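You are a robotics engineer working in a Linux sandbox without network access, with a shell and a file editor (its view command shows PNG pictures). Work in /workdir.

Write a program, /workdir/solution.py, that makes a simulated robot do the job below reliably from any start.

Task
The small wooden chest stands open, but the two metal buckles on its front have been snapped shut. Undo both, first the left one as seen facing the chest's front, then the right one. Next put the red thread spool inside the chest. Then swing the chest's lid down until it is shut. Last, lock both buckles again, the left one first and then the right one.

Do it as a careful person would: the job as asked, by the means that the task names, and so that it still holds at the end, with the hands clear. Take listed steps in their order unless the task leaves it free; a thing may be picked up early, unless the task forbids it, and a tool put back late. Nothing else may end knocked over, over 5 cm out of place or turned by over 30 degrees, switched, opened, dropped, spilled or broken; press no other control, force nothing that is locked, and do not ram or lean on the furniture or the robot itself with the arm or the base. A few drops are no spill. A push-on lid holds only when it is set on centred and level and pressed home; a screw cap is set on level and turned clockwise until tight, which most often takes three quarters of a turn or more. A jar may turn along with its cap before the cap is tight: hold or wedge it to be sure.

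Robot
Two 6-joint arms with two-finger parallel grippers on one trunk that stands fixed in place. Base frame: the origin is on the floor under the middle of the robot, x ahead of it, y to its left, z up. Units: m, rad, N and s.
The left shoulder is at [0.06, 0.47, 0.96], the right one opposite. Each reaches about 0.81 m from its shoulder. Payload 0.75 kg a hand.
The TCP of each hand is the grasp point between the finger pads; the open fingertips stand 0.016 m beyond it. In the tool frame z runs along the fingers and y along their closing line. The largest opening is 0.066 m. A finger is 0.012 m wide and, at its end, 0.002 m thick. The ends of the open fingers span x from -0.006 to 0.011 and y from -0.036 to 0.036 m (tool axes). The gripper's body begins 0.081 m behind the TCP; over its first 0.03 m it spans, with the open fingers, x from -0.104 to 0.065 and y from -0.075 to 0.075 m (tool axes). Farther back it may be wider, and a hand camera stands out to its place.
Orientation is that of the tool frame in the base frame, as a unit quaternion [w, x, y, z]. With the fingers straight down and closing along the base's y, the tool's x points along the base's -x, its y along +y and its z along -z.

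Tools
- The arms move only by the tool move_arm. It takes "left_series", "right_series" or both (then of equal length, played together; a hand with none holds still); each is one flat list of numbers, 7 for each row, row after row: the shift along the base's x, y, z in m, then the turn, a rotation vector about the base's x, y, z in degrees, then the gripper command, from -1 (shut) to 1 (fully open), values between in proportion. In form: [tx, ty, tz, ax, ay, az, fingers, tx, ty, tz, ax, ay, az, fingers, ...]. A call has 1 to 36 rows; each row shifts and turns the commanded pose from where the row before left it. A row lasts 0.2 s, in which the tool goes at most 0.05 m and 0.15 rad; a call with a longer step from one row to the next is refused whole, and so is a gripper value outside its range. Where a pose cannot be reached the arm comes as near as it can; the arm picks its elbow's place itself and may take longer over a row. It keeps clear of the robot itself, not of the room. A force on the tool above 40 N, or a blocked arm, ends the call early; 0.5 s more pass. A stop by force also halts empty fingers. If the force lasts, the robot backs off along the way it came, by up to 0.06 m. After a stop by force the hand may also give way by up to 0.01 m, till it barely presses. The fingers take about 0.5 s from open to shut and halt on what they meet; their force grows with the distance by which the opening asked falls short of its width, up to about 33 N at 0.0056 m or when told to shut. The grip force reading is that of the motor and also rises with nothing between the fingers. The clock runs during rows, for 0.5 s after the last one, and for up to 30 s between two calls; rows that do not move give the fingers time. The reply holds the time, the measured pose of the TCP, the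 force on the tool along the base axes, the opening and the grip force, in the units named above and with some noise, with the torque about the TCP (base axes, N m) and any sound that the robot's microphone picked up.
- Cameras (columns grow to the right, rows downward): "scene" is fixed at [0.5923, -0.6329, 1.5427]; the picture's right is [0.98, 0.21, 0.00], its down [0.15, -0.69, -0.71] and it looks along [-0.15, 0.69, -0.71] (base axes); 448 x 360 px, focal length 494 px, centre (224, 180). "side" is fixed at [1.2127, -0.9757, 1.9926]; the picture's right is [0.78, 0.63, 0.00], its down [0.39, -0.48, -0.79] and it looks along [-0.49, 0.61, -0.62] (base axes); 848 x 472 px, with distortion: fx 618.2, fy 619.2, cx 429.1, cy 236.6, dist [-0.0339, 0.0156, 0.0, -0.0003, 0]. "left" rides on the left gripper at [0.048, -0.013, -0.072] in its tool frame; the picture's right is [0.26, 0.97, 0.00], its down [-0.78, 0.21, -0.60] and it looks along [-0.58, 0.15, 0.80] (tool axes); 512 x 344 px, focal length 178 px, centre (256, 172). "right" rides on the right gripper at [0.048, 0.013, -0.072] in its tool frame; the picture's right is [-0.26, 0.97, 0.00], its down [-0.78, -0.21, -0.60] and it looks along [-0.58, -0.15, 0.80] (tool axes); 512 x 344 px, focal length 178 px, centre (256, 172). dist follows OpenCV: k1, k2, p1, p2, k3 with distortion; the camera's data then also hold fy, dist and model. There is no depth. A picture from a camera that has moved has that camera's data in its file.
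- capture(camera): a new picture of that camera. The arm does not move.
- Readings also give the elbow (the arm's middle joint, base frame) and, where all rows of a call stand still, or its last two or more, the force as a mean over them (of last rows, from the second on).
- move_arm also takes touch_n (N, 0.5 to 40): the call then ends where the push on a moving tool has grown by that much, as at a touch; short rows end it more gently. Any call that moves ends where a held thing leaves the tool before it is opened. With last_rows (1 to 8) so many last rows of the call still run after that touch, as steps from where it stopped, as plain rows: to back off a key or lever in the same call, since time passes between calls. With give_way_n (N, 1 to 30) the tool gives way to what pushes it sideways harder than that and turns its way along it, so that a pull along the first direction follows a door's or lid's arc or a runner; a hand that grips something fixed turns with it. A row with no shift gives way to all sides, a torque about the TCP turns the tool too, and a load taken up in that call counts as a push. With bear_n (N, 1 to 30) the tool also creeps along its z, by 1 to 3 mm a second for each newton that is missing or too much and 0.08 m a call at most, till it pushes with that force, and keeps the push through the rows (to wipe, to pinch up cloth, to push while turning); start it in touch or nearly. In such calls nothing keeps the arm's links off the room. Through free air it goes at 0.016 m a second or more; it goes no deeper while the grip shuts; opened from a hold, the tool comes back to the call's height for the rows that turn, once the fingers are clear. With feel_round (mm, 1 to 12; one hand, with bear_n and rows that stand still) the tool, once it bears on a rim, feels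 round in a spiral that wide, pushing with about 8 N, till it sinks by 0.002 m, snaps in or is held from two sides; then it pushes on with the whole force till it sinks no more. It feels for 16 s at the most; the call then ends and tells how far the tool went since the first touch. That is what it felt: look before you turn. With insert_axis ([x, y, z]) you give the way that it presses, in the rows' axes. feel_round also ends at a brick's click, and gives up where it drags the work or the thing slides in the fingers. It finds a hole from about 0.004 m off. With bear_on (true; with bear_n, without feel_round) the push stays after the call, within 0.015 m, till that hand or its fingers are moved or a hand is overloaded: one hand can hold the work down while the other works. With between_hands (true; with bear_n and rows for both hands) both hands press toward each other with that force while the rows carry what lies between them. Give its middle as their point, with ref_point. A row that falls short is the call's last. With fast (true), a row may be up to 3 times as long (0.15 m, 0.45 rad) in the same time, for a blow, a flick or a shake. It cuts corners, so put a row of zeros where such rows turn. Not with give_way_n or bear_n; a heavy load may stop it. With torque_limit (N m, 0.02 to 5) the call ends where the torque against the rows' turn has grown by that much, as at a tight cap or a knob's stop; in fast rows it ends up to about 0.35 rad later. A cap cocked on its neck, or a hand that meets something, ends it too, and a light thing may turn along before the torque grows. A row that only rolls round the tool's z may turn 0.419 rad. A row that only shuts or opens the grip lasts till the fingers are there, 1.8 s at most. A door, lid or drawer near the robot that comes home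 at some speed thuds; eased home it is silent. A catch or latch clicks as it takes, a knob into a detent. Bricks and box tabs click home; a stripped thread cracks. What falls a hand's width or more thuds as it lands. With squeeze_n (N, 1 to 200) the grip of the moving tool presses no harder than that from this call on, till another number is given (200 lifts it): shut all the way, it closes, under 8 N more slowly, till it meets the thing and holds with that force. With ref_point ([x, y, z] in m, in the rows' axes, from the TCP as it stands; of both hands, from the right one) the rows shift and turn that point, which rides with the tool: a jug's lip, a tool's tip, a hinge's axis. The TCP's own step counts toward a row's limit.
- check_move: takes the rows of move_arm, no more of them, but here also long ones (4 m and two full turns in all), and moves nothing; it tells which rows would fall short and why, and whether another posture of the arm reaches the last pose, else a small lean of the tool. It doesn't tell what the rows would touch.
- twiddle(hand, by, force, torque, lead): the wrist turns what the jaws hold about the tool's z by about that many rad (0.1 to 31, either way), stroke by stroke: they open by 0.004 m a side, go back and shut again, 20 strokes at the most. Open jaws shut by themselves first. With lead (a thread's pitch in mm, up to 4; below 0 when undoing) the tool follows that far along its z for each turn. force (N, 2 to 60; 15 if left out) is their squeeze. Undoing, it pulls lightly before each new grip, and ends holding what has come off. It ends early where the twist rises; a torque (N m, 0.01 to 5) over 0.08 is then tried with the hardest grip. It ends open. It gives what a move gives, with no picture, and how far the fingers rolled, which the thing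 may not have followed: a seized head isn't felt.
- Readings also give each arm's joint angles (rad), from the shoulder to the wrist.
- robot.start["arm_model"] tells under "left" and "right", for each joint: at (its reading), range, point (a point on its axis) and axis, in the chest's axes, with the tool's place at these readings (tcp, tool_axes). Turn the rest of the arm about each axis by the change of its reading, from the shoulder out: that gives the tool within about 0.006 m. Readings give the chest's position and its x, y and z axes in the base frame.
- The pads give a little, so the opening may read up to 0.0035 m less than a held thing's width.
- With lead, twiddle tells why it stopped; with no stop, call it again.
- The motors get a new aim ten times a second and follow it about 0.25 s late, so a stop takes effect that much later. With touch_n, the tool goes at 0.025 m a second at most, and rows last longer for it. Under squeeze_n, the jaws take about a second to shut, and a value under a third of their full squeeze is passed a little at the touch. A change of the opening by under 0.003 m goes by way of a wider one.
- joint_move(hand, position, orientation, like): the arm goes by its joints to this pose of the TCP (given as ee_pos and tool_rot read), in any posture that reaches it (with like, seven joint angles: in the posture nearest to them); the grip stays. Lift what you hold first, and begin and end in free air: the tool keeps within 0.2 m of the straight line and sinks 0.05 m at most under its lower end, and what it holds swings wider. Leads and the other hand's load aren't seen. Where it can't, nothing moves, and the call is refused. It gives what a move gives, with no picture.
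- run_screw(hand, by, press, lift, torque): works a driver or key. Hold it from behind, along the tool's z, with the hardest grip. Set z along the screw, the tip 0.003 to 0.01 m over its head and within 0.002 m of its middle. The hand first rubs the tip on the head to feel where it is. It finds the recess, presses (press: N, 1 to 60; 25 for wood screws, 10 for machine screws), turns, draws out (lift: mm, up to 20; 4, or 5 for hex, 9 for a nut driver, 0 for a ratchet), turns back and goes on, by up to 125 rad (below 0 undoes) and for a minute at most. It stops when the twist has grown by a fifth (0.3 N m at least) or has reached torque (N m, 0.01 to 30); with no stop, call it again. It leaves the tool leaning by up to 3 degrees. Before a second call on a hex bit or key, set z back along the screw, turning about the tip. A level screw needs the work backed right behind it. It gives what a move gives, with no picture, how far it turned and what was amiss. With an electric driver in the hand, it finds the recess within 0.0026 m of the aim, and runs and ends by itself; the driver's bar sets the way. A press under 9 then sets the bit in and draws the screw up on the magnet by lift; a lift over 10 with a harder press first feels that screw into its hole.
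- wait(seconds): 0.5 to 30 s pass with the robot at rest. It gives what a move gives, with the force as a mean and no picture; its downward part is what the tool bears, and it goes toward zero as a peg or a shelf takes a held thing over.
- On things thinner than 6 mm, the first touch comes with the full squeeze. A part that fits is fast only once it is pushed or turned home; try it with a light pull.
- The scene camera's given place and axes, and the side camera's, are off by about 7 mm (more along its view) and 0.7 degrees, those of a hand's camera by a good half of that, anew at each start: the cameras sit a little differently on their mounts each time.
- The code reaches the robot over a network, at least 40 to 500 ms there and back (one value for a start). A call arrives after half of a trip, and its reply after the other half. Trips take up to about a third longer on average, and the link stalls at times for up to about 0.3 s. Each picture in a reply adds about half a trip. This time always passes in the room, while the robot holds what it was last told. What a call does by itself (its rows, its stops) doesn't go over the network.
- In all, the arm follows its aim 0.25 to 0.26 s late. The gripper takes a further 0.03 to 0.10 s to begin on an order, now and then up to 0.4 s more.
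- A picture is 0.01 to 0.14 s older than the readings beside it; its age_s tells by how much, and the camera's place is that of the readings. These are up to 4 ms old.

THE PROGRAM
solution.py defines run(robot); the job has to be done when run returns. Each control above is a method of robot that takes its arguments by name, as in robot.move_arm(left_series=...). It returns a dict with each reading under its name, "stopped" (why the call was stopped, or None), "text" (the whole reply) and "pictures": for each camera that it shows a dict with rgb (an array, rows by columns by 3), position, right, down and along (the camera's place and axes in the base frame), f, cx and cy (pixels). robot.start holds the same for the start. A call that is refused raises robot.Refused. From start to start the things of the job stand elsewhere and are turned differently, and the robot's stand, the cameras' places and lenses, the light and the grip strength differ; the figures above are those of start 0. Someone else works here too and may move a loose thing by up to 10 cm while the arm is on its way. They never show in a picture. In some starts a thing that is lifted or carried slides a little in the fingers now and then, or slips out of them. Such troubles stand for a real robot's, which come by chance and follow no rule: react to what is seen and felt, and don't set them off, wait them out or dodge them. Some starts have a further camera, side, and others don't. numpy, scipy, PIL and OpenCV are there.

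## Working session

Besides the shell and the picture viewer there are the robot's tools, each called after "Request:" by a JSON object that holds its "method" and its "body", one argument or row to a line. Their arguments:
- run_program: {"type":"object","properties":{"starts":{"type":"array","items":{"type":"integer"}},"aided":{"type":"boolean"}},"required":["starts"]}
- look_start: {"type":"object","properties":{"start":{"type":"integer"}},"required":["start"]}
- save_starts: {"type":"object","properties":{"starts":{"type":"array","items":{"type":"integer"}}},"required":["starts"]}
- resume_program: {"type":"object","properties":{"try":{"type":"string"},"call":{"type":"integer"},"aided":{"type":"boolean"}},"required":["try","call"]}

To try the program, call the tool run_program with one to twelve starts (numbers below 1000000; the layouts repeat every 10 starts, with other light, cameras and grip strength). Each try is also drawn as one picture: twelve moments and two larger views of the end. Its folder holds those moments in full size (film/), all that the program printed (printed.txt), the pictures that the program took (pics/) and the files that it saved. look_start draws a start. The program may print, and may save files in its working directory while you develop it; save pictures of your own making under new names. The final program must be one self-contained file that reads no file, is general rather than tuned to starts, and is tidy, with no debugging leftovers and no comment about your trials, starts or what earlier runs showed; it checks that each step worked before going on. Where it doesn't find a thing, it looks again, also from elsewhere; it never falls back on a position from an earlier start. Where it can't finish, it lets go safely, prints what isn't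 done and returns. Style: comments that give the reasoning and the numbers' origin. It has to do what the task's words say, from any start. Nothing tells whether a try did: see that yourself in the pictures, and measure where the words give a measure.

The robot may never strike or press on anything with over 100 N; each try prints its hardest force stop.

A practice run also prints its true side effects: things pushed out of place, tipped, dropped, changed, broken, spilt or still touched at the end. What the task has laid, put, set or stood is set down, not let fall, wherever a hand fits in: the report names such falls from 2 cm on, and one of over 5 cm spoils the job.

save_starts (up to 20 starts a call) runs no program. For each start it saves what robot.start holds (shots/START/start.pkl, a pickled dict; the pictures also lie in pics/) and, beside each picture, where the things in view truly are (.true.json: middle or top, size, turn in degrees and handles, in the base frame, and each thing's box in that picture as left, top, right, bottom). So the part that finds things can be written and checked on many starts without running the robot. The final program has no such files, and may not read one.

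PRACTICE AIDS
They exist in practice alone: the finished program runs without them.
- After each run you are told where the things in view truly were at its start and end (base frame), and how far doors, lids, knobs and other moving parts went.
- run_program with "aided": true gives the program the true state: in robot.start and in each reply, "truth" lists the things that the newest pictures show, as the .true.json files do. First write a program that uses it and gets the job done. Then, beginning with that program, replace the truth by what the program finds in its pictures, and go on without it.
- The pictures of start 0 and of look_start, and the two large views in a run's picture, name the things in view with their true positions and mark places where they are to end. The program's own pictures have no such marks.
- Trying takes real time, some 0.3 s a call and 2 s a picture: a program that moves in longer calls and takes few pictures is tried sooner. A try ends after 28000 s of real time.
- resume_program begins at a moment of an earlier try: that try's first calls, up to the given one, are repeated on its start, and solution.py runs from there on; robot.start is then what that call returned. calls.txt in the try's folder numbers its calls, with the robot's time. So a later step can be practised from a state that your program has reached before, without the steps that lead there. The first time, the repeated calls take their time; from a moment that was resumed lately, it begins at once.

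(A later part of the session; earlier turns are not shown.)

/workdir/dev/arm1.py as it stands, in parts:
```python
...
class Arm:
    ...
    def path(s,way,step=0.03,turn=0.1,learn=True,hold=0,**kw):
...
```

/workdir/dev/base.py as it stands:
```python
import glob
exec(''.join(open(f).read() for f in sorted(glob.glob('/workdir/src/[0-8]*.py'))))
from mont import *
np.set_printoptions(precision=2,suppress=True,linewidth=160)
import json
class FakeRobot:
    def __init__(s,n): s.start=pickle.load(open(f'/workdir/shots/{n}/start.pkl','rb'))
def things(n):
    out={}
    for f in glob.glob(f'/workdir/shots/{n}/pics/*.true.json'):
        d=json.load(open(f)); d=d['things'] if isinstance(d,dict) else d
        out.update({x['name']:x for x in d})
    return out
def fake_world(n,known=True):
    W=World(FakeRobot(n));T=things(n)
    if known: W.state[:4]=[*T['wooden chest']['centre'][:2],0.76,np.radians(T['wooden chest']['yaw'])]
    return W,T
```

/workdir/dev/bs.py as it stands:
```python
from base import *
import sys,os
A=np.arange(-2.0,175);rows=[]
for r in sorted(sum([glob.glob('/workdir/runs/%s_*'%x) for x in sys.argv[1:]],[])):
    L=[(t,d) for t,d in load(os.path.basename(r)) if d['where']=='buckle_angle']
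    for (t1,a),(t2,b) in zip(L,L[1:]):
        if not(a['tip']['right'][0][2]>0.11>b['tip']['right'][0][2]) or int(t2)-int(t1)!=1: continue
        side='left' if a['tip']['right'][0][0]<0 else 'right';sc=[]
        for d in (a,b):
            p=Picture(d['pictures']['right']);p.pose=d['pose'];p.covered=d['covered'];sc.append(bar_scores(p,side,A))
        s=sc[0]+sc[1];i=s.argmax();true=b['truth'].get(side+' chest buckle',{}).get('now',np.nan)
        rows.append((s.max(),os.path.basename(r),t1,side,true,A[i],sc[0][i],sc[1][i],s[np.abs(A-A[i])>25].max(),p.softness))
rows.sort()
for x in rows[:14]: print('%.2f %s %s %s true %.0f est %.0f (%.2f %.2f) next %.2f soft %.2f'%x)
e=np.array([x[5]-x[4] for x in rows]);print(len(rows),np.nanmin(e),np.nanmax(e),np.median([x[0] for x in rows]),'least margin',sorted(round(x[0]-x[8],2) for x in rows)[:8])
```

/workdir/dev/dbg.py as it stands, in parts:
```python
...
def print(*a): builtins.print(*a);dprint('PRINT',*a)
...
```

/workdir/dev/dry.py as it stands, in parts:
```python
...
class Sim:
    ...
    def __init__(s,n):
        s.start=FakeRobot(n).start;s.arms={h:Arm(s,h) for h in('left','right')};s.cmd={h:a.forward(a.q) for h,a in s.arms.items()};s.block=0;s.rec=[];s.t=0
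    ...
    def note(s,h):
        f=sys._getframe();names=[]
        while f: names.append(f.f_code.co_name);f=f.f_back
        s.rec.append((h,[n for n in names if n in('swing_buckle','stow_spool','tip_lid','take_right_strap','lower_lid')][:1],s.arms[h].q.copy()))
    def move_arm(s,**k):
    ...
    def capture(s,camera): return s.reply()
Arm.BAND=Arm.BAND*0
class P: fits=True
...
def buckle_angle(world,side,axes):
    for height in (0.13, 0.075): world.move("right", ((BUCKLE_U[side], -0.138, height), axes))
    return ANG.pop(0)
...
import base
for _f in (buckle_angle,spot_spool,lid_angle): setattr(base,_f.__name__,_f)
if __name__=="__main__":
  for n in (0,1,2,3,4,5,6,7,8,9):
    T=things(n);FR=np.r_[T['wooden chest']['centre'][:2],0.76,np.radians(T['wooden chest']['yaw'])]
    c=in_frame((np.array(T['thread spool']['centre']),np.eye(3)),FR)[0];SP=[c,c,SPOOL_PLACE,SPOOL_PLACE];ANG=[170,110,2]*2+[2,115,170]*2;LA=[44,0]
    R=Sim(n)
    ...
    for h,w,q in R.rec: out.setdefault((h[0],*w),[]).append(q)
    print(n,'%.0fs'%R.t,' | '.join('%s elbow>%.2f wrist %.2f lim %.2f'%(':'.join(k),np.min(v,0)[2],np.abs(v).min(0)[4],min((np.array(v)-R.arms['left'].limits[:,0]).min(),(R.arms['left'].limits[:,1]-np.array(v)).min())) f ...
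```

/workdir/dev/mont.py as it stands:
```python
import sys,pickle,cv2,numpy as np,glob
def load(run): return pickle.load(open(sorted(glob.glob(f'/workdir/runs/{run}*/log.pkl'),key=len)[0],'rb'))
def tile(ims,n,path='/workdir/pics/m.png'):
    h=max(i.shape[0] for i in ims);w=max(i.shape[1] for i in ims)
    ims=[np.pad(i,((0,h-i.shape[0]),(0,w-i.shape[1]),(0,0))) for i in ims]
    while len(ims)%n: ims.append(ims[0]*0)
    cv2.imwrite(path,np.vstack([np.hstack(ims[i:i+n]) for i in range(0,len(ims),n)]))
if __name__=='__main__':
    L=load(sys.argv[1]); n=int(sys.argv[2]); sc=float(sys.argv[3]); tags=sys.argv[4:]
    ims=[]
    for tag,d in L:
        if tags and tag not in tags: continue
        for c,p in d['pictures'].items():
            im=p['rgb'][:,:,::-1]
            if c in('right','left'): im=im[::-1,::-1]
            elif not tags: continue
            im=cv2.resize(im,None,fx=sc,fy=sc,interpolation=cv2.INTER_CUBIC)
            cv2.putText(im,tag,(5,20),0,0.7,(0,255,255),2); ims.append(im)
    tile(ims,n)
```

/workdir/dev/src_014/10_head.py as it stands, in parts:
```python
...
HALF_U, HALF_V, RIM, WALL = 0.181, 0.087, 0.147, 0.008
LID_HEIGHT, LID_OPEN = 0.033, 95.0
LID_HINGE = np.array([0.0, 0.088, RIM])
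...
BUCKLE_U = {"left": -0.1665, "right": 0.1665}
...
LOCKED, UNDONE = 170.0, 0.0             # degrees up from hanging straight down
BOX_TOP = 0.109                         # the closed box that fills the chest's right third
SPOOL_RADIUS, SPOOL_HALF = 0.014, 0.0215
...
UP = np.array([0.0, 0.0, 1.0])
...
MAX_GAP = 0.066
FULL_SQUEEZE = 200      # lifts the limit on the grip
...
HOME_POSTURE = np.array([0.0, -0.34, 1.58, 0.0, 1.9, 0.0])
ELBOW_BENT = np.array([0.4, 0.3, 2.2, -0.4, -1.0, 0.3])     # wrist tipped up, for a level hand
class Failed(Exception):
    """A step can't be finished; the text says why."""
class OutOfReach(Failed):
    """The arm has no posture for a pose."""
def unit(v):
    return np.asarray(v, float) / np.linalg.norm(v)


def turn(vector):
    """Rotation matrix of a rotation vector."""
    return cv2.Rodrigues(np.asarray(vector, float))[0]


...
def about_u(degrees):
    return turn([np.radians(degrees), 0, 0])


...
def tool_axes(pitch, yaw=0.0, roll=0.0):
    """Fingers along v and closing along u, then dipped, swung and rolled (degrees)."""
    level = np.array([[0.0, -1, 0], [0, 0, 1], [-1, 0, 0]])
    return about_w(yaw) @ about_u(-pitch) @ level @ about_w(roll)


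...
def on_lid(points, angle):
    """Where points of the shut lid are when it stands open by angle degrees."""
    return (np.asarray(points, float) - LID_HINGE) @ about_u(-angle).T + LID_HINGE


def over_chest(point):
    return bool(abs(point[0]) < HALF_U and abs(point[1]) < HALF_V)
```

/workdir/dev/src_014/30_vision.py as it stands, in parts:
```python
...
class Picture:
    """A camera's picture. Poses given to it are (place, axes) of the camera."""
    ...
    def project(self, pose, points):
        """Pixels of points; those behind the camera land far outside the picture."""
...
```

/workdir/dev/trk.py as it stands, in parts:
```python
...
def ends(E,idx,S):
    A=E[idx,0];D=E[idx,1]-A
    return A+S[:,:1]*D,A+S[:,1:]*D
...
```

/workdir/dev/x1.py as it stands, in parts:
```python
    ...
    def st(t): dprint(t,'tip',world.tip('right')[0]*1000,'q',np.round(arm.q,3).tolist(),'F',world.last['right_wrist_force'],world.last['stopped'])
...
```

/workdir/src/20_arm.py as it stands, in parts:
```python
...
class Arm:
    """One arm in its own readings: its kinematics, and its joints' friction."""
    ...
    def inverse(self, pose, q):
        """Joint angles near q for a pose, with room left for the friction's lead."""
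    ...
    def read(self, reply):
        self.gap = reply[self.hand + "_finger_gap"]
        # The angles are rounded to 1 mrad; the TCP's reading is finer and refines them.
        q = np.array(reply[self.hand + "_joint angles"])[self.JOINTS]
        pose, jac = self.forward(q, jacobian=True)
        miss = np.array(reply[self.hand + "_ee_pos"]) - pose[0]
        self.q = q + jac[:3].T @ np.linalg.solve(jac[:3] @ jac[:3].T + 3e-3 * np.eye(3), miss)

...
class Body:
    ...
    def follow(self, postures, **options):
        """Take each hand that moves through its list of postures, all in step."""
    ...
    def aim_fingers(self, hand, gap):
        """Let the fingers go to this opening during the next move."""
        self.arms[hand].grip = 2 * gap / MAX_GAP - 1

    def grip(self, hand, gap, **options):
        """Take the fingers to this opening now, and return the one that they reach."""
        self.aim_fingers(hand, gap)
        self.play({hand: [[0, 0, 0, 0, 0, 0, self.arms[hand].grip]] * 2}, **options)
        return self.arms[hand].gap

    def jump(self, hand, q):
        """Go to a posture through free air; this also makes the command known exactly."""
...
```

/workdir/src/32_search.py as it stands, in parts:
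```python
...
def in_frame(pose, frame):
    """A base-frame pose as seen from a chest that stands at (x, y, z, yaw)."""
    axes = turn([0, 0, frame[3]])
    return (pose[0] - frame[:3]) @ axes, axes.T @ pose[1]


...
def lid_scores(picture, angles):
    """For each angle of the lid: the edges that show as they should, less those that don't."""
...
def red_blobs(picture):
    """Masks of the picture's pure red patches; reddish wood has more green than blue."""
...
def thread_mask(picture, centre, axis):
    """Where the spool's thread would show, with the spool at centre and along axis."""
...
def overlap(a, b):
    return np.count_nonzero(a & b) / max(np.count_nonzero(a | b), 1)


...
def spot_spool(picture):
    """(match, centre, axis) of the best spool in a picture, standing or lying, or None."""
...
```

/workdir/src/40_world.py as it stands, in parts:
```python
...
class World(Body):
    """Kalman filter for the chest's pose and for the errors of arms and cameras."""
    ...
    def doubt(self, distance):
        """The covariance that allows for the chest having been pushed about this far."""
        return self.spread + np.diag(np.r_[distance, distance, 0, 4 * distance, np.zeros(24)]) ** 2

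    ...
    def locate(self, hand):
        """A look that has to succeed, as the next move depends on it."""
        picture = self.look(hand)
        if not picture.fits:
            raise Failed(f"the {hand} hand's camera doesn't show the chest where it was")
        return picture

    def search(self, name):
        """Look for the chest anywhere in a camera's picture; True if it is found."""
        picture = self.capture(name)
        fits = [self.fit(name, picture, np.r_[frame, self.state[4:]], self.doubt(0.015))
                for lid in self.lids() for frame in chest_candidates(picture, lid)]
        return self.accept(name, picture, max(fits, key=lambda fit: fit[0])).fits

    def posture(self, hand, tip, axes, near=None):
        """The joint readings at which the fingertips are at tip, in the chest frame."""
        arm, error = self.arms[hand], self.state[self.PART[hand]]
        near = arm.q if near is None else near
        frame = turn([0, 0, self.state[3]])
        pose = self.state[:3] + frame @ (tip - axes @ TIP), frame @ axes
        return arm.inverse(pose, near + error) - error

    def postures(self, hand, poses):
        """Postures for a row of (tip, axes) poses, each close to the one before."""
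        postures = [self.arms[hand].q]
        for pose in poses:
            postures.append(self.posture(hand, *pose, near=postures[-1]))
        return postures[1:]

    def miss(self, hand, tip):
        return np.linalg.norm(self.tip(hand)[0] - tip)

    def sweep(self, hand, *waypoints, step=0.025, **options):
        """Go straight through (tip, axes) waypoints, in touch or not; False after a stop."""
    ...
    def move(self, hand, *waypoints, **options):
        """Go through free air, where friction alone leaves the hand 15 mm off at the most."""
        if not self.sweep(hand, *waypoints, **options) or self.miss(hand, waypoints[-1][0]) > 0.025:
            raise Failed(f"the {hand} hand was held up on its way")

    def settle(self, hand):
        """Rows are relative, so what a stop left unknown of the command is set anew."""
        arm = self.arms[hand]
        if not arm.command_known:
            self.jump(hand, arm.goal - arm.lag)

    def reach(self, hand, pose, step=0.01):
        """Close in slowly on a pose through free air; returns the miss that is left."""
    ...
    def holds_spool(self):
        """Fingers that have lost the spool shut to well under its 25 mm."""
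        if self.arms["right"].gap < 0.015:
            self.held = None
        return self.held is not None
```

```bash
cd /workdir
cat > src/60_spool.py <<'E'
# ---------------------------------------------------------------- the spool

# The spool stays upright if the hand keeps its dip. At 37 degrees the arm reaches the
# box without being stretched, and the front rim fits in behind the fingers by 10 mm.
SPOOL_PITCH = 37
SPOOL_PLACE = np.array([0.085, -0.029, BOX_TOP])
CARRY_HEIGHT = RIM + 0.02       # of the spool's foot
# The open hand's outermost points, in tool axes from the fingertips: tips, rail, housing.
HAND_OUTLINE = np.array([(x, side * y, z) for side in (-1, 1) for x, y, z in
                         ((-0.005, 0.037, 0.001), (0, 0.075, -0.097), (-0.107, 0.02, -0.097))])


def overview(u, v=-0.19, w=0.23):
    """A pose from which the right hand's camera looks down on the table and the chest."""
    return np.array([u, v, w]), tool_axes(62)


def find_spool(world):
    """Centre and axis of the spool from the first view that shows it, or None."""
    for place in ((0,), (-0.13,), (0.13,), (-0.08, -0.11, 0.25)):
        world.move("right", overview(*place))
        world.settle("right")
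        for name in ["right"] + world.fixed_cameras:
            seen = spot_spool(world.look(name))
            if seen:
                return seen[1:]
    return None


def spool_grip(world, centre, axis):
    """The hand's pose for the spool: its upper part, 8 mm in from the fingers' ends."""
    if axis[2]:
        pitch, above, square, swings = SPOOL_PITCH, 0.012, 0, range(10, 61, 10)
    else:
        # Lying, it is taken across or end to end, and more steeply to keep off the table.
        pitch, above, swings = 52, 0.005, (10, 20)
        square = (np.degrees(np.arctan2(axis[1], axis[0])) + 45) % 90 - 45
    best, best_merit = None, 0.0
    for yaw in [square] + [square + side * swing for swing in swings for side in (-1, 1)]:
        axes = tool_axes(pitch, yaw)
        tip = centre + above * UP + 0.008 * axes[:, 2]
        try:
            lift = world.postures("right", [(tip + h * UP, axes) for h in np.arange(0.18, -0.01, -0.03)])
        except OutOfReach:
            continue
        # With its wrist straight the arm can't follow a line, so a bend of 0.25 rad is
        # sought, and 6 mm between the hand and the chest with the handles on its ends.
        outline = np.abs(tip + HAND_OUTLINE @ axes.T)[:, :2]
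        room = (outline - [HALF_U + 0.015, HALF_V]).max(1).min()
        merit = min(1.0, np.abs(lift)[:, 4].min() / 0.25, room / 0.006)
        if merit > best_merit:
            best, best_merit = (tip, axes), merit
    if best is None:
        raise OutOfReach("the right hand can't get at the spool")
    return best


def pick_spool(world, centre, axis):
    """Close in on the spool, looking again until it is where it was last seen, and grip it."""
    world.aim_fingers("right", MAX_GAP)
    for _ in range(5):
        tip, axes = spool_grip(world, centre, axis)
        before = tip - 0.055 * axes[:, 2]
        # From above, so that the hand passes over the chest's corners and the spool itself.
        above = np.r_[before[:2], max(before[2], world.tip("right")[0][2] - 0.06)]
        world.move("right", (above, axes), (before, axes), squeeze_n=FULL_SQUEEZE)
        seen = spot_spool(world.look("right"))
        if not seen:
            raise Failed("the spool isn't where it was seen")
        moved = np.linalg.norm(seen[1] - centre)
        centre, axis = seen[1:]
        if moved < 0.012:
            break
        world.move("right", (before + 0.08 * UP, axes))
    else:
        raise Failed("the spool doesn't stand still")
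    world.reach("right", spool_grip(world, centre, axis))
    # Across, the spool is 25 mm wide; end to end, 43.
    if not 0.018 < world.grip("right", 0) < 0.048:
        raise Failed("the fingers missed the spool")
    tip, axes = world.tip("right")
    centre_held, axis_held = np.array([centre - tip, axis]) @ axes
    # The fingers centre the spool between them, and square it to their pads.
    axis_held = [0, 1, 0] if world.arms["right"].gap > 0.036 else unit(axis_held * [1, 0, 1])
    world.held = np.array([centre_held * [1, 0, 1], axis_held])
    world.spool_from = centre * [1, 1, 0]


def spool_in_hand(world):
    """See how the spool has slid between the pads, or turned about the closing line."""
    picture = world.look("right")
    tip, axes = world.tip("right")
    red = np.any([np.zeros_like(picture.covered), *red_blobs(picture)], axis=0)

    def held(change):
        centre, axis = world.held
        return np.array([centre + change * [1, 0, 1], turn([0, 40 * change[1], 0]) @ axis])

    def match(change):
        centre, axis = held(change) @ axes.T
        # Of two places that fit alike, the one nearer to the old is the likelier.
        return overlap(thread_mask(picture, tip + centre, axis), red) - 2 * np.linalg.norm(change)

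    change = np.zeros(3)
    for step in (0.008, 0.008, 0.004, 0.002, 0.001):        # 1 mm stands for 2.3 degrees
        change = max(change + step * np.mgrid[-1:2, -1:2, -1:2].reshape(3, -1).T, key=match)
    if match(change) > 0.5:
        world.held = held(change)


def holding_over(world, foot, axes):
    """The hand's pose that has the lowest point of the held spool at foot."""
    centre, axis = world.held @ axes.T
    height = SPOOL_HALF * abs(axis[2]) + SPOOL_RADIUS * np.hypot(*axis[:2])
    return foot + height * UP - centre, axes


def set_spool_down(world, foot):
    """Carry the spool over the rim to where its foot is to stand, and let go there."""
    tip, picked = world.tip("right")
    axes = tool_axes(SPOOL_PITCH)
    high = holding_over(world, np.r_[foot[:2], CARRY_HEIGHT], axes)
    world.move("right", (np.r_[tip[:2], high[0][2]], picked))
    world.settle("right")
    world.move("right", high)
    spool_in_hand(world)
    # Lower than 24 mm over the box, the fingers' roots would come down on the rim.
    place = np.maximum(holding_over(world, foot, axes)[0], [-1, -1, foot[2] + 0.024])
    world.move("right", (place + 0.012 * UP, axes), step=0.01)
    if not world.holds_spool():
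        raise Failed("the spool has slipped out")
    world.sweep("right", (place - 0.001 * UP, axes), step=0.004)
    world.grip("right", 0.06)
    world.held = None
    world.move("right", (place - 0.03 * axes[:, 2] + 0.03 * UP, axes), step=0.012)


def stow_spool(world):
    """Stand the spool on the box inside the chest, and see that it is there."""
    for _ in range(3):
        if world.holds_spool():
            set_spool_down(world, SPOOL_PLACE)
        seen = find_spool(world)
        if seen is None:
            raise Failed("the spool isn't to be seen")
        if over_chest(seen[0]):
            return
        pick_spool(world, *seen)
    raise Failed("the spool doesn't stay in the chest")


E
cat > src/70_lid.py <<'E'
# ---------------------------------------------------------------- the lid

# Two stiff straps hang from the lid's front corners. Left to themselves they land on
# the side walls and prop the lid at 32 degrees, or on the buckles' pads at 16. So
# the left hand tips the lid only to 44. From there the right hand lowers it by the
# right strap, while the left hand holds the left strap away from the front.
STRAP_PIVOT = np.array([0.0, -0.0908, 0.146])       # on the shut lid
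STRAP_SKEW = 0.19       # the right strap's hinge is askew: it swings this much along u
STRAP_HOLD = 0.06       # from the pivot to where the right hand pinches
PROPPED, HANDOVER, SHUT = 32.0, 44.0, 3.0


def lid_angle(world, low=0.0, high=100.0):
    """The lid's angle. One view alone can take the lid's top edge for its lower one."""
    world.move("right", ((0.10, -0.22, 0.22), tool_axes(42)))
    world.settle("right")
    world.lid = None
    angles = np.arange(low, high + 0.5)
    scores = sum(lid_scores(world.look(name), angles) for name in ("right", "scene"))
    world.lid = angles[scores.argmax()]
    return world.lid


def around_lid(angle, radius, depth=0.014):
    """The left hand's pose around the lid's left end, this far from the hinge."""
    tip = (-HALF_U + depth, LID_HINGE[1] - radius, RIM + LID_HEIGHT / 2)
    return on_lid(tip, angle), about_u(-angle) @ tool_axes(0, -90, 90)


def take_lid(world):
    """Put the left fingers loosely around the lid's end; returns how far from the hinge."""
    lid = world.lid
    # At 65 mm they stay below the strap. A low lid leaves the 34 mm that the lower
    # finger needs only farther out.
    radius = max(0.065, 0.034 / np.sin(np.radians(lid)))
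    if radius > 0.15:
        raise Failed("the lid stands ajar")
    world.jump("left", world.posture("left", np.array([-0.30, 0, 0.30]), tool_axes(60, -90)))
    world.locate("left")
    tip, axes = around_lid(lid, radius)
    beside = np.array([-0.26, min(0.04, tip[1]), 0.24])
    world.jump("left", world.posture("left", beside, axes, near=ELBOW_BENT))
    world.move("left", around_lid(lid, radius, depth=-0.027))
    world.look("left")
    if world.reach("left", (tip, axes)) > 0.01:
        raise Failed("the left hand doesn't get to the lid")
    world.grip("left", LID_HEIGHT + 0.007)
    return radius


def swing_lid(world, start, end, radius):
    """Take the lid from one angle to another between the left fingers."""
    world.lid = None
    # In the loose grip, the lid hangs 9 mm lower than the hand.
    angles = np.linspace(start, end + np.degrees(0.009 / radius), 9)
    if not world.sweep("left", *[around_lid(angle, radius) for angle in angles]):
        raise Failed("the lid doesn't swing")


def on_right_strap(lid, swing, pitch, depth=0.010):
    """The right hand's pose on its strap, which is swung outwards by swing degrees."""
    bend = np.radians(lid - swing)
    along = np.array([STRAP_SKEW * np.sin(bend), np.sin(bend), -np.cos(bend)])
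    axes = tool_axes(pitch)
    point = on_lid(STRAP_PIVOT + [BUCKLE_U["right"], 0, 0] + STRAP_HOLD * along, lid)
    return point + depth * axes[:, 2], axes


def behind_left_strap(lid, ahead=0.028, below=0.045, u=-0.166):
    """The left fingertips' pose behind their strap, but never close to the front wall."""
    _, v, w = on_lid(STRAP_PIVOT, lid)
    return np.array([u, max(v - ahead, -0.106), max(w - below, 0.125)]), tool_axes(20, -90)


def take_right_strap(world):
    """Pinch the right strap by its edges and swing it out, clear of the front rim."""
    hanging = -5
    for _ in range(3):
        lid = lid_angle(world, HANDOVER - 12, HANDOVER + 10)
        world.aim_fingers("right", 0.05)
        before = on_right_strap(lid, hanging, 30, depth=-0.04)
        world.move("right", before, squeeze_n=FULL_SQUEEZE)
        world.look("right")
        world.reach("right", on_right_strap(lid, hanging, 30))
        # The strap is 26 mm wide, and a light pinch lets it turn in the pads.
        if 0.02 < world.grip("right", 0, squeeze_n=8) < 0.031:
            poses = [on_right_strap(lid, hanging + (35 - hanging) * t, 30 + 12 * t)
                     for t in np.linspace(0, 1, 7)[1:]]
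            if world.sweep("right", *poses) and world.arms["right"].gap > 0.018:
                return
        world.grip("right", 0.05)
        world.sweep("right", before)
    raise Failed("the right strap can't be gripped")


def take_left_strap(world, lid):
    """Let go of the lid, and sweep the left strap outwards from behind with shut fingers."""
    world.grip("left", 0.05)
    tip, axes = world.tip("left")
    world.move("left", (tip - [0.04, 0, 0], axes))
    world.aim_fingers("left", 0)
    world.move("left", behind_left_strap(lid, -0.03, 0.07, u=-0.21))
    world.move("left", behind_left_strap(lid, -0.03, 0.07), step=0.012)
    world.sweep("left", behind_left_strap(lid), step=0.012)


def lower_lid(world, lid):
    """Ease the lid shut by its right strap, with the left one held out till it passes its pad."""
    world.lid = None
    # The strap slides a little in the pinch, so the lid can be home from 10 degrees on.
    for start, end, step in ((lid, 28, 2), (28, 14, 2), (14, 7, 0.5)):
        angles = np.linspace(start, end, int((start - end) / step) + 2)[1:]
        right = [on_right_strap(angle, min(35, 20 + angle / 2), 42) for angle in angles]
        left = [behind_left_strap(angle) for angle in angles]
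        went = world.follow({"right": world.postures("right", right),
                             "left": world.postures("left", left)})
        if not went or world.miss("right", right[-1][0]) > 0.02:
            raise Failed("the lid is caught on its way down")
    world.sweep("left", behind_left_strap(7, u=-0.215), step=0.012)
    world.sweep("right", on_right_strap(-1, 20, 42), step=0.0015)


def shut_lid(world):
    """Shut the lid, be it wide open or propped on a strap, and see that it is shut."""
    if lid_angle(world) > SHUT:
        lid, radius = world.lid, take_lid(world)
        swing_lid(world, lid, HANDOVER, radius)
        try:
            take_right_strap(world)
        except Failed:
            swing_lid(world, HANDOVER, PROPPED - 4, radius)     # so that it doesn't fall
            raise
        take_left_strap(world, world.lid)
        lower_lid(world, world.lid)
        clear_hands(world)
        if lid_angle(world) > SHUT:
            raise Failed("the lid stands ajar")
    world.lid = 0.0


E
cat > src/80_job.py <<'E'
# ---------------------------------------------------------------- the job

ATTEMPTS = 4


def go_home(world, hand):
    """Rest a hand high up in front of its own shoulder, fingers down."""
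    position = np.array([0.28, 0.45 if hand == "left" else -0.45, 1.17])
    world.jump(hand, world.arms[hand].inverse((position, np.diag([-1.0, 1, -1])), HOME_POSTURE))


def withdraw(world, hand):
    """Draw a hand back along its fingers and up over the rim. Only the spool stays held."""
    arm = world.arms[hand]
    keeps_grip = hand == "right" and world.holds_spool()
    if arm.grip == -1 and arm.gap > 0.01 and not keeps_grip:
        world.grip(hand, 0.05)
    tip, axes = world.tip(hand)
    back = tip - 0.04 * axes[:, 2]
    world.sweep(hand, (back, axes))
    if not keeps_grip:
        world.aim_fingers(hand, MAX_GAP)
    world.sweep(hand, (np.r_[back[:2], max(back[2], 0.22)], axes), squeeze_n=FULL_SQUEEZE)


def clear_hands(world):
    withdraw(world, "right")
    withdraw(world, "left")
    go_home(world, "left")


def find_chest(world):
    """Find the chest in a fixed camera's picture, and check that with the right hand's."""
    for name in world.fixed_cameras * 3:
        if world.search(name):
            world.jump("right", world.posture("right", *overview(-0.05)))
            if world.look("right").fits:
                return
        go_home(world, "right")     # it may have been in the way
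    raise Failed("the chest isn't to be seen")


def persist(world, step, *arguments):
    """Run a step. Where it fails, clear the hands, make sure of the chest and begin it anew."""
    for attempt in range(1, ATTEMPTS + 1):
        try:
            if attempt > 1:
                clear_hands(world)
                world.jump("right", world.posture("right", *overview(-0.05)))
                world.spread = world.doubt(0.003)
                if not world.look("right").fits:
                    find_chest(world)
            return step(world, *arguments)
        except Failed:
            if attempt == ATTEMPTS:
                raise


STEPS = {"undo the left buckle": (swing_buckle, "left", UNDONE),
         "undo the right buckle": (swing_buckle, "right", UNDONE),
         "put the spool in the chest": (stow_spool,),
         "shut the lid": (shut_lid,),
         "lock the left buckle": (swing_buckle, "left", LOCKED),
         "lock the right buckle": (swing_buckle, "right", LOCKED)}


def run(robot):
    world, to_do = World(robot), list(STEPS)
    try:
        go_home(world, "left")
        find_chest(world)
        try:
            while to_do:
                persist(world, *STEPS[to_do[0]])
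                to_do.pop(0)
        finally:
            if world.holds_spool():
                set_spool_down(world, world.spool_from)
            clear_hands(world)
    except Failed as failure:
        print(f"Stopped: {failure}.")
    print("Not done: " + ", ".join(to_do) + "." if to_do else "The job is done.")
E
cat > dev/h1.py <<'E'
# spool_in_hand on logged pictures, with the start offset by a slide
from base import *
import os,sys,time
for r in sorted(glob.glob('/workdir/runs/014_*')):
    for t,d in load(os.path.basename(r)):
        if d['where']!='set_spool_down': continue
        p=Picture(d['pictures']['right']);p.pose=d['pose'];p.covered=d['covered']
        T=d['truth'];c=T['wooden chest'];S=in_frame((np.array(T['thread spool']['centre']),np.eye(3)),np.r_[c['centre'][:2],.76,np.radians(c['yaw'])])[0]
        tip,axes=d['tip']['right']
        class W:
            look=lambda s,n:p
            tip=lambda s,n:d['tip']['right']
        out=[]
        for dw,tilt in ((0,0),(0.01,0),(0.005,20)):
            w=W();w.held=np.array([((-0.008*axes[:,2]-0.008*UP+dw*UP)@axes),(about_u(tilt)@UP)@axes]);t0=time.time();spool_in_hand(w)
            cc,ax=w.held@axes.T;out.append('%s %4.0f'%(np.round((tip+cc-S)*1000,1),np.degrees(np.arctan2(-ax[1],ax[2]))))
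        print(os.path.basename(r),T['thread spool']['tilt'],' | '.join(out),'%.2fs'%(time.time()-t0))
E
export OMP_NUM_THREADS=1; cd dev; python3 h1.py; python3 bs.py 014
```

```text
014_start1 0 [-1.   3.5  2.2]    5 | [-1.   1.7  2.9]    7 | [-0.9 -7.2  7.5]   18 0.16s
014_start12 1 [-1.1 -1.3  3.2]    9 | [-1.  -3.8  4.6]   11 | [-1.  -9.8  7.8]   20 0.15s
014_start15 1 [-1.1 -0.8  3.2]    9 | [-1.2 -0.6  3.3]    9 | [-1.1 -7.2  7.3]   18 0.14s
014_start2 0 [-1.3 -0.4  2.8]   14 | [-1.3 -5.1  4.8]   18 | [-1.3 -5.3  5.5]   20 0.14s
014_start3 1 [-0.9  1.9  0.1]    2 | [-1.  -2.9  3.6]    9 | [ -1.  -10.2   6.9]   15 0.16s
014_start4 2 [-1.2  7.3 -0.5]   -2 | [ -1.5 -11.8   9.5]   23 | [-1.4 -1.9  4.9]   13 0.16s
014_start6 1 [-0.8 -9.2  7.1]   16 | [ -0.7 -11.2   7.9]   18 | [-0.8  2.3  1. ]    4 0.16s
014_start7 1 [-1.5 -4.8  5. ]   18 | [-1.5 -6.8  5.8]   21 | [-1.6  1.   1.6]   11 0.20s
014_start8 2 [-1.3  2.1  0.6]    5 | [-1.3 -2.7  4.2]   11 | [-1.3 -5.7  6.2]   15 0.16s
014_start9 1 [-2.3  1.8 -1.3]    2 | [-2.2 -8.   4.2]   14 | [-2.3  2.  -2. ]   -1 0.14s
0.27 014_start9 46 right true 6 est 10 (0.18 0.10) next -0.00 soft 1.00
0.52 014_start3 44 right true 2 est 5 (0.17 0.35) next 0.01 soft 1.12
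0.52 014_start6 47 left true 170 est 164 (0.29 0.24) next -0.01 soft 1.11
0.58 014_start7 41 right true 4 est 3 (0.26 0.32) next -0.00 soft 1.00
0.59 014_start1 43 right true 3 est 6 (0.18 0.41) next 0.03 soft 1.00
0.59 014_start8 32 left true 1 est 5 (0.19 0.40) next 0.11 soft 1.03
0.59 014_start2 40 right true 5 est 6 (0.15 0.44) next 0.01 soft 1.00
0.67 014_start6 35 left true 21 est 22 (0.44 0.23) next 0.24 soft 1.10
0.67 014_start15 43 right true 2 est 5 (0.27 0.40) next 0.12 soft 1.19
0.69 014_start6 52 right true 20 est 24 (0.49 0.20) next 0.11 soft 1.09
0.70 014_start6 32 left true 2 est 6 (0.24 0.47) next 0.15 soft 1.10
0.71 014_start1 41 left true 170 est 166 (0.36 0.34) next -0.01 soft 1.00
0.72 014_start8 29 left true 2 est 5 (0.23 0.48) next 0.15 soft 1.02
0.74 014_start9 13 right true 106 est 104 (0.36 0.38) next -0.02 soft 1.00
136 -11.299999999999997 7.300000000000001 1.0306424 least margin [np.float32(0.28), np.float32(0.43), np.float32(0.48), np.float32(0.51), np.float32(0.51), np.float32(0.51), np.float32(0.53), np.float32(0.53)]
```

```bash
cd /workdir/dev; export OMP_NUM_THREADS=1; cat mont.py; cat > h2.py <<'E'
from base import *
import os
ims=[]
for r in ('014_start6','014_start7','014_start3','014_start2'):
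    for t,d in load(r):
        if d['where']!='set_spool_down': continue
        p=Picture(d['pictures']['right']);p.pose=d['pose'];p.covered=d['covered']
        T=d['truth'];c=T['wooden chest'];S=in_frame((np.array(T['thread spool']['centre']),np.eye(3)),np.r_[c['centre'][:2],.76,np.radians(c['yaw'])])[0]
        red=np.any(red_blobs(p),0);m=thread_mask(p,S,UP)
        im=cv2.resize(p.rgb,None,fx=4,fy=4,interpolation=cv2.INTER_CUBIC)
        for mask,col in ((red,(0,255,0)),(m,(0,0,255)),(p.covered>0,(255,255,0))):
            cs,_=cv2.findContours(cv2.resize(mask.astype(np.uint8),None,fx=4,fy=4,interpolation=cv2.INTER_NEAREST),cv2.RETR_LIST,cv2.CHAIN_APPROX_NONE);cv2.drawContours(im,cs,-1,col,1)
        x,y=(p.project(p.pose,S)*4).astype(int);ims.append(im[y-200:y+200,x-150:x+150]);print(r,overlap(red,m))
from PIL import Image
Image.fromarray(np.hstack(ims)).save('/workdir/pics/m.png')
E
python3 h2.py
```

```text
import sys,pickle,cv2,numpy as np,glob
def load(run): return pickle.load(open(sorted(glob.glob(f'/workdir/runs/{run}*/log.pkl'),key=len)[0],'rb'))
def tile(ims,n,path='/workdir/pics/m.png'):
    h=max(i.shape[0] for i in ims);w=max(i.shape[1] for i in ims)
    ims=[np.pad(i,((0,h-i.shape[0]),(0,w-i.shape[1]),(0,0))) for i in ims]
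    while len(ims)%n: ims.append(ims[0]*0)
    cv2.imwrite(path,np.vstack([np.hstack(ims[i:i+n]) for i in range(0,len(ims),n)]))
if __name__=='__main__':
    L=load(sys.argv[1]); n=int(sys.argv[2]); sc=float(sys.argv[3]); tags=sys.argv[4:]
    ims=[]
    for tag,d in L:
        if tags and tag not in tags: continue
        for c,p in d['pictures'].items():
            im=p['rgb'][:,:,::-1]
            if c in('right','left'): im=im[::-1,::-1]
            elif not tags: continue
            im=cv2.resize(im,None,fx=sc,fy=sc,interpolation=cv2.INTER_CUBIC)
            cv2.putText(im,tag,(5,20),0,0.7,(0,255,255),2); ims.append(im)
    tile(ims,n)
014_start6 0.8543848167539267
014_start7 0.7752895752895753
014_start3 0.8552672710221945
014_start2 0.7511961722488039
```

View /workdir/pics/m.png

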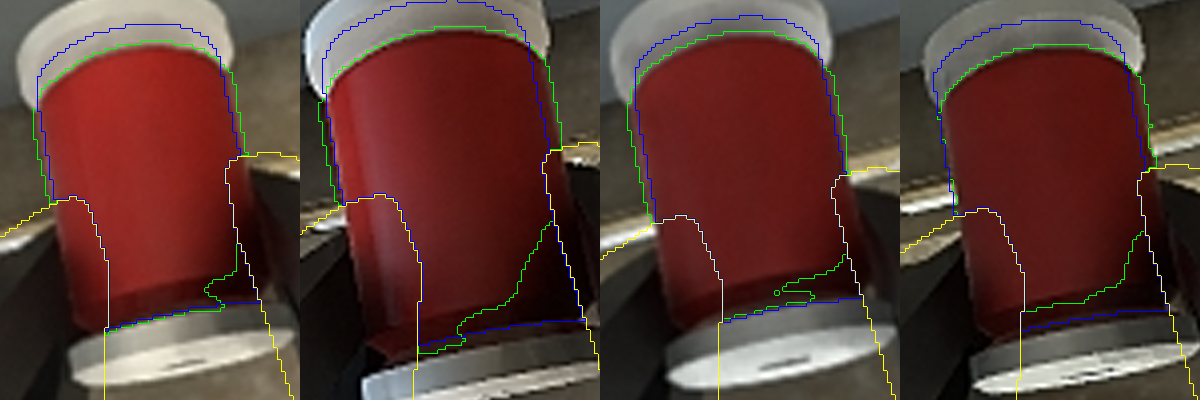

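```bash
cd /workdir; export OMP_NUM_THREADS=1
python3 - <<'E'
f='src/60_spool.py';s=open(f).read()
a=s.index('def spool_in_hand');b=s.index('def holding_over')
s=s[:a]+'''def spool_in_hand(world):
    """See how far the spool has slid down between the pads."""
    picture = world.look("right")
    tip, axes = world.tip("right")
    centre, axis = world.held @ axes.T
    red = np.any([np.zeros_like(picture.covered), *red_blobs(picture)], axis=0)
    match, slide = max((overlap(thread_mask(picture, tip + centre - slide * UP, axis), red), slide)
                       for slide in np.arange(0, 0.02, 0.001))
    if match > 0.5:
        world.held[0] -= slide * UP @ axes


'''+s[b:]
open(f,'w').write(s)
E
cd dev; python3 h1.py | cut -c1-90
python3 - <<'E'
s=open('dry.py').read()
s=s.replace("Arm.BAND=Arm.BAND*0","Arm.BANDS={h:b*0 for h,b in Arm.BANDS.items()}")
s=s.replace("'tip_lid','take_right_strap','lower_lid'","'take_lid','swing_lid','take_right_strap','take_left_strap','lower_lid'")
s=s.replace("for _f in (buckle_angle,spot_spool,lid_angle)","def spool_in_hand(w): pass\nfor _f in (buckle_angle,spot_spool,lid_angle,spool_in_hand)")
s=s.replace("for height in (0.13, 0.075): world.move(\"right\", ((BUCKLE_U[side], -0.138, height), axes))","for height in (0.135, 0.08): world.move(\"right\", ((BUCKLE_U[side], -0.138, height), axes))\n    world.clicks+=ANG[0]==170")
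s=s.replace("LA=[44,0]","LA=[float(sys.argv[1]) if len(sys.argv)>1 else 95,44,0]").replace("(0,1,2,3,4,5,6,7,8,9)","(0,1,2,3,4,8)")
s=s.replace("if __name__","_fi=Failed.__init__\ndef _f2(self,*a):\n    Exception.__init__(self,*a);st=[f.name for f in traceback.extract_stack()]\n    if 'spool_grip' not in st: print('FAILED',a,st[-6:-1])\nFailed.__init__=_f2\nif __name__")
s=s.replace("'%s elbow>%.2f wrist %.2f lim %.2f'","'%s e%.2f w%.2f l%.2f'")
open('dry.py','w').write(s)
E
python3 dry.py; python3 dry.py 32 | sed 's/r:swing.*l:take_lid/l:take_lid/;s/| r:take_r.*//'; python3 dry.py 16| sed 's/r:swing.*l:take_lid/l:take_lid/;s/| r:take_r.*//'
```

```text
014_start1 0 [-1.   4.2  1.5]    0 | [-1.   4.2  1.5]    0 | [-1.   4.2  1.5]   20 0.04s
014_start12 1 [-1.1  0.9  1.1]   -0 | [-1.1  0.9  2.1]   -0 | [-1.1  0.9  2.1]   20 0.04s
014_start15 1 [-1.1  3.5  0.4]    0 | [-1.1  3.5  0.4]    0 | [-1.1  3.5  0.4]   20 0.03s
014_start2 0 [-1.3  1.8 -0.3]    0 | [-1.3  1.8 -0.3]    0 | [-1.3  1.8  1.7]   20 0.03s
014_start3 1 [-0.9  1.8 -0.5]   -0 | [-0.9  1.8 -0.5]   -0 | [-0.9  1.8 -0.5]   20 0.03s
014_start4 2 [-1.3 -0.4 -1.5]   -0 | [-1.3 -0.4  2.5]   -0 | [-1.3 -0.4  3.5]   20 0.03s
014_start6 1 [-0.8 -2.   0.2]    0 | [-0.8 -2.   2.2]    0 | [-0.8 -2.   3.2]   20 0.03s
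014_start7 1 [-1.6  1.7 -1.3]    0 | [-1.6  1.7  0.7]    0 | [-1.6  1.7  1.7]   20 0.02s
014_start8 2 [-1.3  4.9 -0.7]   -0 | [-1.3  4.9 -0.7]   -0 | [-1.3  4.9 -1.7]   20 0.03s
014_start9 1 [-2.3  1.2 -3.5]   -0 | [-2.3  1.2 -1.5]   -0 | [-2.3  1.2 -2.5]   20 0.02s
FAILED ("the right arm can't reach [ 0.42 -0.14  0.94]",) ['move', 'sweep', 'postures', 'posture', 'inverse']
The job is done.
0 167s r:swing_buckle e1.49 w0.08 l0.49 | r:stow_spool e1.34 w0.21 l0.58 | l:take_lid e1.81 w0.98 l0.59 | l:swing_lid e2.12 w0.97 l0.83 | r:take_right_strap e1.28 w0.46 l0.61 | l:take_left_strap e2.05 w0.35 l0.77 | l:lower_lid e2.06 w0.36 l0.78 | r:lower_lid e1.32 w0.37 l0.61
The job is done.
1 164s r:swing_buckle e1.21 w0.03 l0.37 | r:stow_spool e1.00 w0.36 l0.41 | l:take_lid e1.79 w0.98 l0.64 | l:swing_lid e2.04 w0.97 l0.79 | r:take_right_strap e0.94 w0.45 l0.42 | l:take_left_strap e2.08 w0.32 l0.77 | l:lower_lid e2.08 w0.33 l0.80 | r:lower_lid e1.01 w0.39 l0.48
The job is done.
2 164s r:swing_buckle e1.22 w0.04 l0.38 | r:stow_spool e1.00 w0.27 l0.41 | l:take_lid e1.81 w0.99 l0.63 | l:swing_lid e2.05 w0.98 l0.80 | r:take_right_strap e0.95 w0.44 l0.43 | l:take_left_strap e2.10 w0.32 l0.76 | l:lower_lid e2.10 w0.34 l0.77 | r:lower_lid e1.02 w0.38 l0.49
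The job is done.
3 165s r:swing_buckle e1.19 w0.04 l0.36 | r:stow_spool e1.08 w0.29 l0.45 | l:take_lid e2.08 w1.05 l0.32 | l:swing_lid e2.39 w1.15 l0.62 | r:take_right_strap e1.13 w0.30 l0.53 | l:take_left_strap e2.44 w0.40 l0.46 | l:lower_lid e2.44 w0.42 l0.45 | r:lower_lid e1.19 w0.23 l0.56
The job is done.
4 165s r:swing_buckle e1.21 w0.03 l0.37 | r:stow_spool e1.00 w0.31 l0.41 | l:take_lid e1.79 w0.98 l0.64 | l:swing_lid e2.04 w0.97 l0.79 | r:take_right_strap e0.94 w0.45 l0.42 | l:take_left_strap e2.08 w0.32 l0.77 | l:lower_lid e2.08 w0.33 l0.79 | r:lower_lid e1.01 w0.39 l0.48
FAILED ("the right arm can't reach [ 0.42 -0.14  0.94]",) ['move', 'sweep', 'postures', 'posture', 'inverse']
The job is done.
8 167s r:swing_buckle e1.47 w0.19 l0.48 | r:stow_spool e1.43 w0.14 l0.55 | l:take_lid e2.09 w1.04 l0.26 | l:swing_lid e2.47 w1.14 l0.57 | r:take_right_strap e1.47 w0.25 l0.72 | l:take_left_strap e2.41 w0.45 l0.42 | l:lower_lid e2.41 w0.47 l0.51 | r:lower_lid e1.51 w0.19 l0.70
FAILED ("the right arm can't reach [ 0.42 -0.14  0.94]",) ['move', 'sweep', 'postures', 'posture', 'inverse']
The job is done.
0 167s l:take_lid e1.81 w0.99 l0.59 | l:swing_lid e2.17 w0.98 l0.81 
The job is done.
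1 164s l:take_lid e1.79 w1.00 l0.64 | l:swing_lid e2.12 w0.98 l0.80 
The job is done.
2 164s l:take_lid e1.81 w1.00 l0.62 | l:swing_lid e2.14 w1.00 l0.80 
The job is done.
3 164s l:take_lid e2.08 w1.05 l0.32 | l:swing_lid e2.48 w1.17 l0.60 
The job is done.
4 164s l:take_lid e1.79 w1.00 l0.64 | l:swing_lid e2.12 w0.98 l0.80 
FAILED ("the right arm can't reach [ 0.42 -0.14  0.94]",) ['move', 'sweep', 'postures', 'posture', 'inverse']
The job is done.
8 167s l:take_lid e2.09 w1.04 l0.26 | l:swing_lid e2.54 w1.16 l0.55 
FAILED ("the right arm can't reach [ 0.42 -0.14  0.94]",) ['move', 'sweep', 'postures', 'posture', 'inverse']
The job is done.
0 167s l:take_lid e1.81 w0.99 l0.58 | l:swing_lid e2.18 w0.85 l0.81 
The job is done.
1 164s l:take_lid e1.79 w1.00 l0.58 | l:swing_lid e2.15 w0.86 l0.81 
The job is done.
2 164s l:take_lid e1.81 w1.00 l0.56 | l:swing_lid e2.17 w0.87 l0.80 
The job is done.
3 165s l:take_lid e2.08 w1.05 l0.24 | l:swing_lid e2.52 w0.99 l0.54 
The job is done.
4 165s l:take_lid e1.79 w1.00 l0.58 | l:swing_lid e2.15 w0.86 l0.81 
FAILED ("the right arm can't reach [ 0.42 -0.14  0.94]",) ['move', 'sweep', 'postures', 'posture', 'inverse']
The job is done.
8 167s l:take_lid e2.09 w1.04 l0.24 | l:swing_lid e2.54 w0.98 l0.54 
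```

```bash
cd /workdir/dev; export OMP_NUM_THREADS=1; cat > k2.py <<'E'
from base import *
for n in (0,1,3,8):
    W,T=fake_world(n);print('layout',n)
    q0=W.posture('right',*overview(-0.05),near=W.arms['right'].q)
    for name,v,w in (('clear',-0.17,0.17),('view1',-0.138,0.135),('view2',-0.138,0.08),('loop',-0.092,0.043),('lidv',-0.22,0.22)):
        s=' %-6s'%name
        for pitch in (37,41,44,48,55):
            s+=' | p%d'%pitch
            for u in (-0.1665,-0.05,0.05,0.11,0.1665):
                try: q=W.posture('right',np.array([u,v,w]),tool_axes(pitch),near=q0);s+=' %3.0f'%(100*abs(q[4]))
                except OutOfReach: s+='   x'
        print(s)
E
python3 k2.py
```

```text
layout 0
 clear  | p37  28   4  22  35  47 | p41  29   9  24  36  48 | p44  33  17  28  39  50 | p48  40  29  36  46  56 | p55  56  49  53  60  68
 view1  | p37  26  10  22  32  42 | p41  25   2  20  32  42 | p44  27  11  23  34  45 | p48  34  22  30  40  50 | p55  50  43  47  54  63
 view2  | p37  32  27  30  36  42 | p41  25  15  22  30  39 | p44  22   6  18  28  38 | p48  24   7  19  30  40 | p55  36  27  33  41  51
 loop   | p37  30  26  29  33  38 | p41  23  14  20  27  35 | p44  20   5  16  25  35 | p48  22   7  18  28  38 | p55  37  28  34  41  51
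 lidv   | p37  36  11  30  44  57 | p41  40  23  35  47  59 | p44  45  31  40  51  62 | p48  52  42  49  58  67 | p55  68  61  65  71  79
layout 1
 clear  | p37  26   3  21  33  44 | p41  30  15  26  37  48 | p44  36  24  32  42  52 | p48  45  36  42  50  59 | p55  63  56  60  66  74
 view1  | p37  23   2  18  30  40 | p41  26  11  22  33  43 | p44  32  20  28  37  48 | p48  41  31  37  46  55 | p55  59  52  56  63  71
 view2  | p37  25  16  22  29  37 | p41  21   4  17  27  37 | p44  22   5  18  29  39 | p48  29  17  25  34  45 | p55  46  38  43  50  59
 loop   | p37  22  13  19  26  35 | p41  20   1  15  26  36 | p44  23   8  18  28  39 | p48  30  20  27  36  46 | p55  49  42  46  54  63
 lidv   | p37  33  14  28  41  53 | p41  39  25  35  46  57 | p44  45  34  41  51  61 | p48  54  45  51  59  68 | p55  71  65  69  74  82
layout 3
 clear  | p37  44  20   4  15  26 | p41  47  26  16  21  31 | p44  52  32  25  29  37 | p48  59  42  36  39  46 | p55  75  61  57  59  63
 view1  | p37  40  18   1  13  23 | p41  43  22  11  18  27 | p44  48  28  20  25  32 | p48  55  38  32  35  42 | p55  72  57  53  55  60
 view2  | p37  37  21  15  18  25 | p41  37  16   3  12  21 | p44  39  18   6  13  23 | p48  45  25  18  22  30 | p55  60  44  39  41  47
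 loop   | p37  34  18  12  15  22 | p41  36  15   1  11  20 | p44  39  19   9  15  24 | p48  47  28  21  25  32 | p55  64  47  43  45  51
 lidv   | p37  52  27  14  22  34 | p41  56  35  26  31  40 | p44  60  41  34  38  46 | p48  67  51  46  48  54 | p55  82  69  65  67  71
layout 8
 clear  | p37  48  24   3  14  26 | p41  50  26   9  16  27 | p44  52  30  17  22  31 | p48  57  38  29  32  39 | p55  70  54  49  50  55
 view1  | p37  44  23  10  15  24 | p41  44  21   2  12  23 | p44  46  24  11  16  26 | p48  52  32  23  25  33 | p55  65  48  43  45  49
 view2  | p37  43  31   x  28  32 | p41  40  23  14  17  24 | p44  40  19   5  11  21 | p48  42  21   7  12  22 | p55  52  34  27  30  35
 loop   | p37  39  29   x  27  29 | p41  37  21  14  16  21 | p44  37  17   5  10  18 | p48  40  19   7  12  21 | p55  53  35  28  30  36
 lidv   | p37  58  32  11  20  34 | p41  61  37  23  28  38 | p44  63  42  31  35  43 | p48  69  50  42  45  51 | p55  80  66  61  62  67
```

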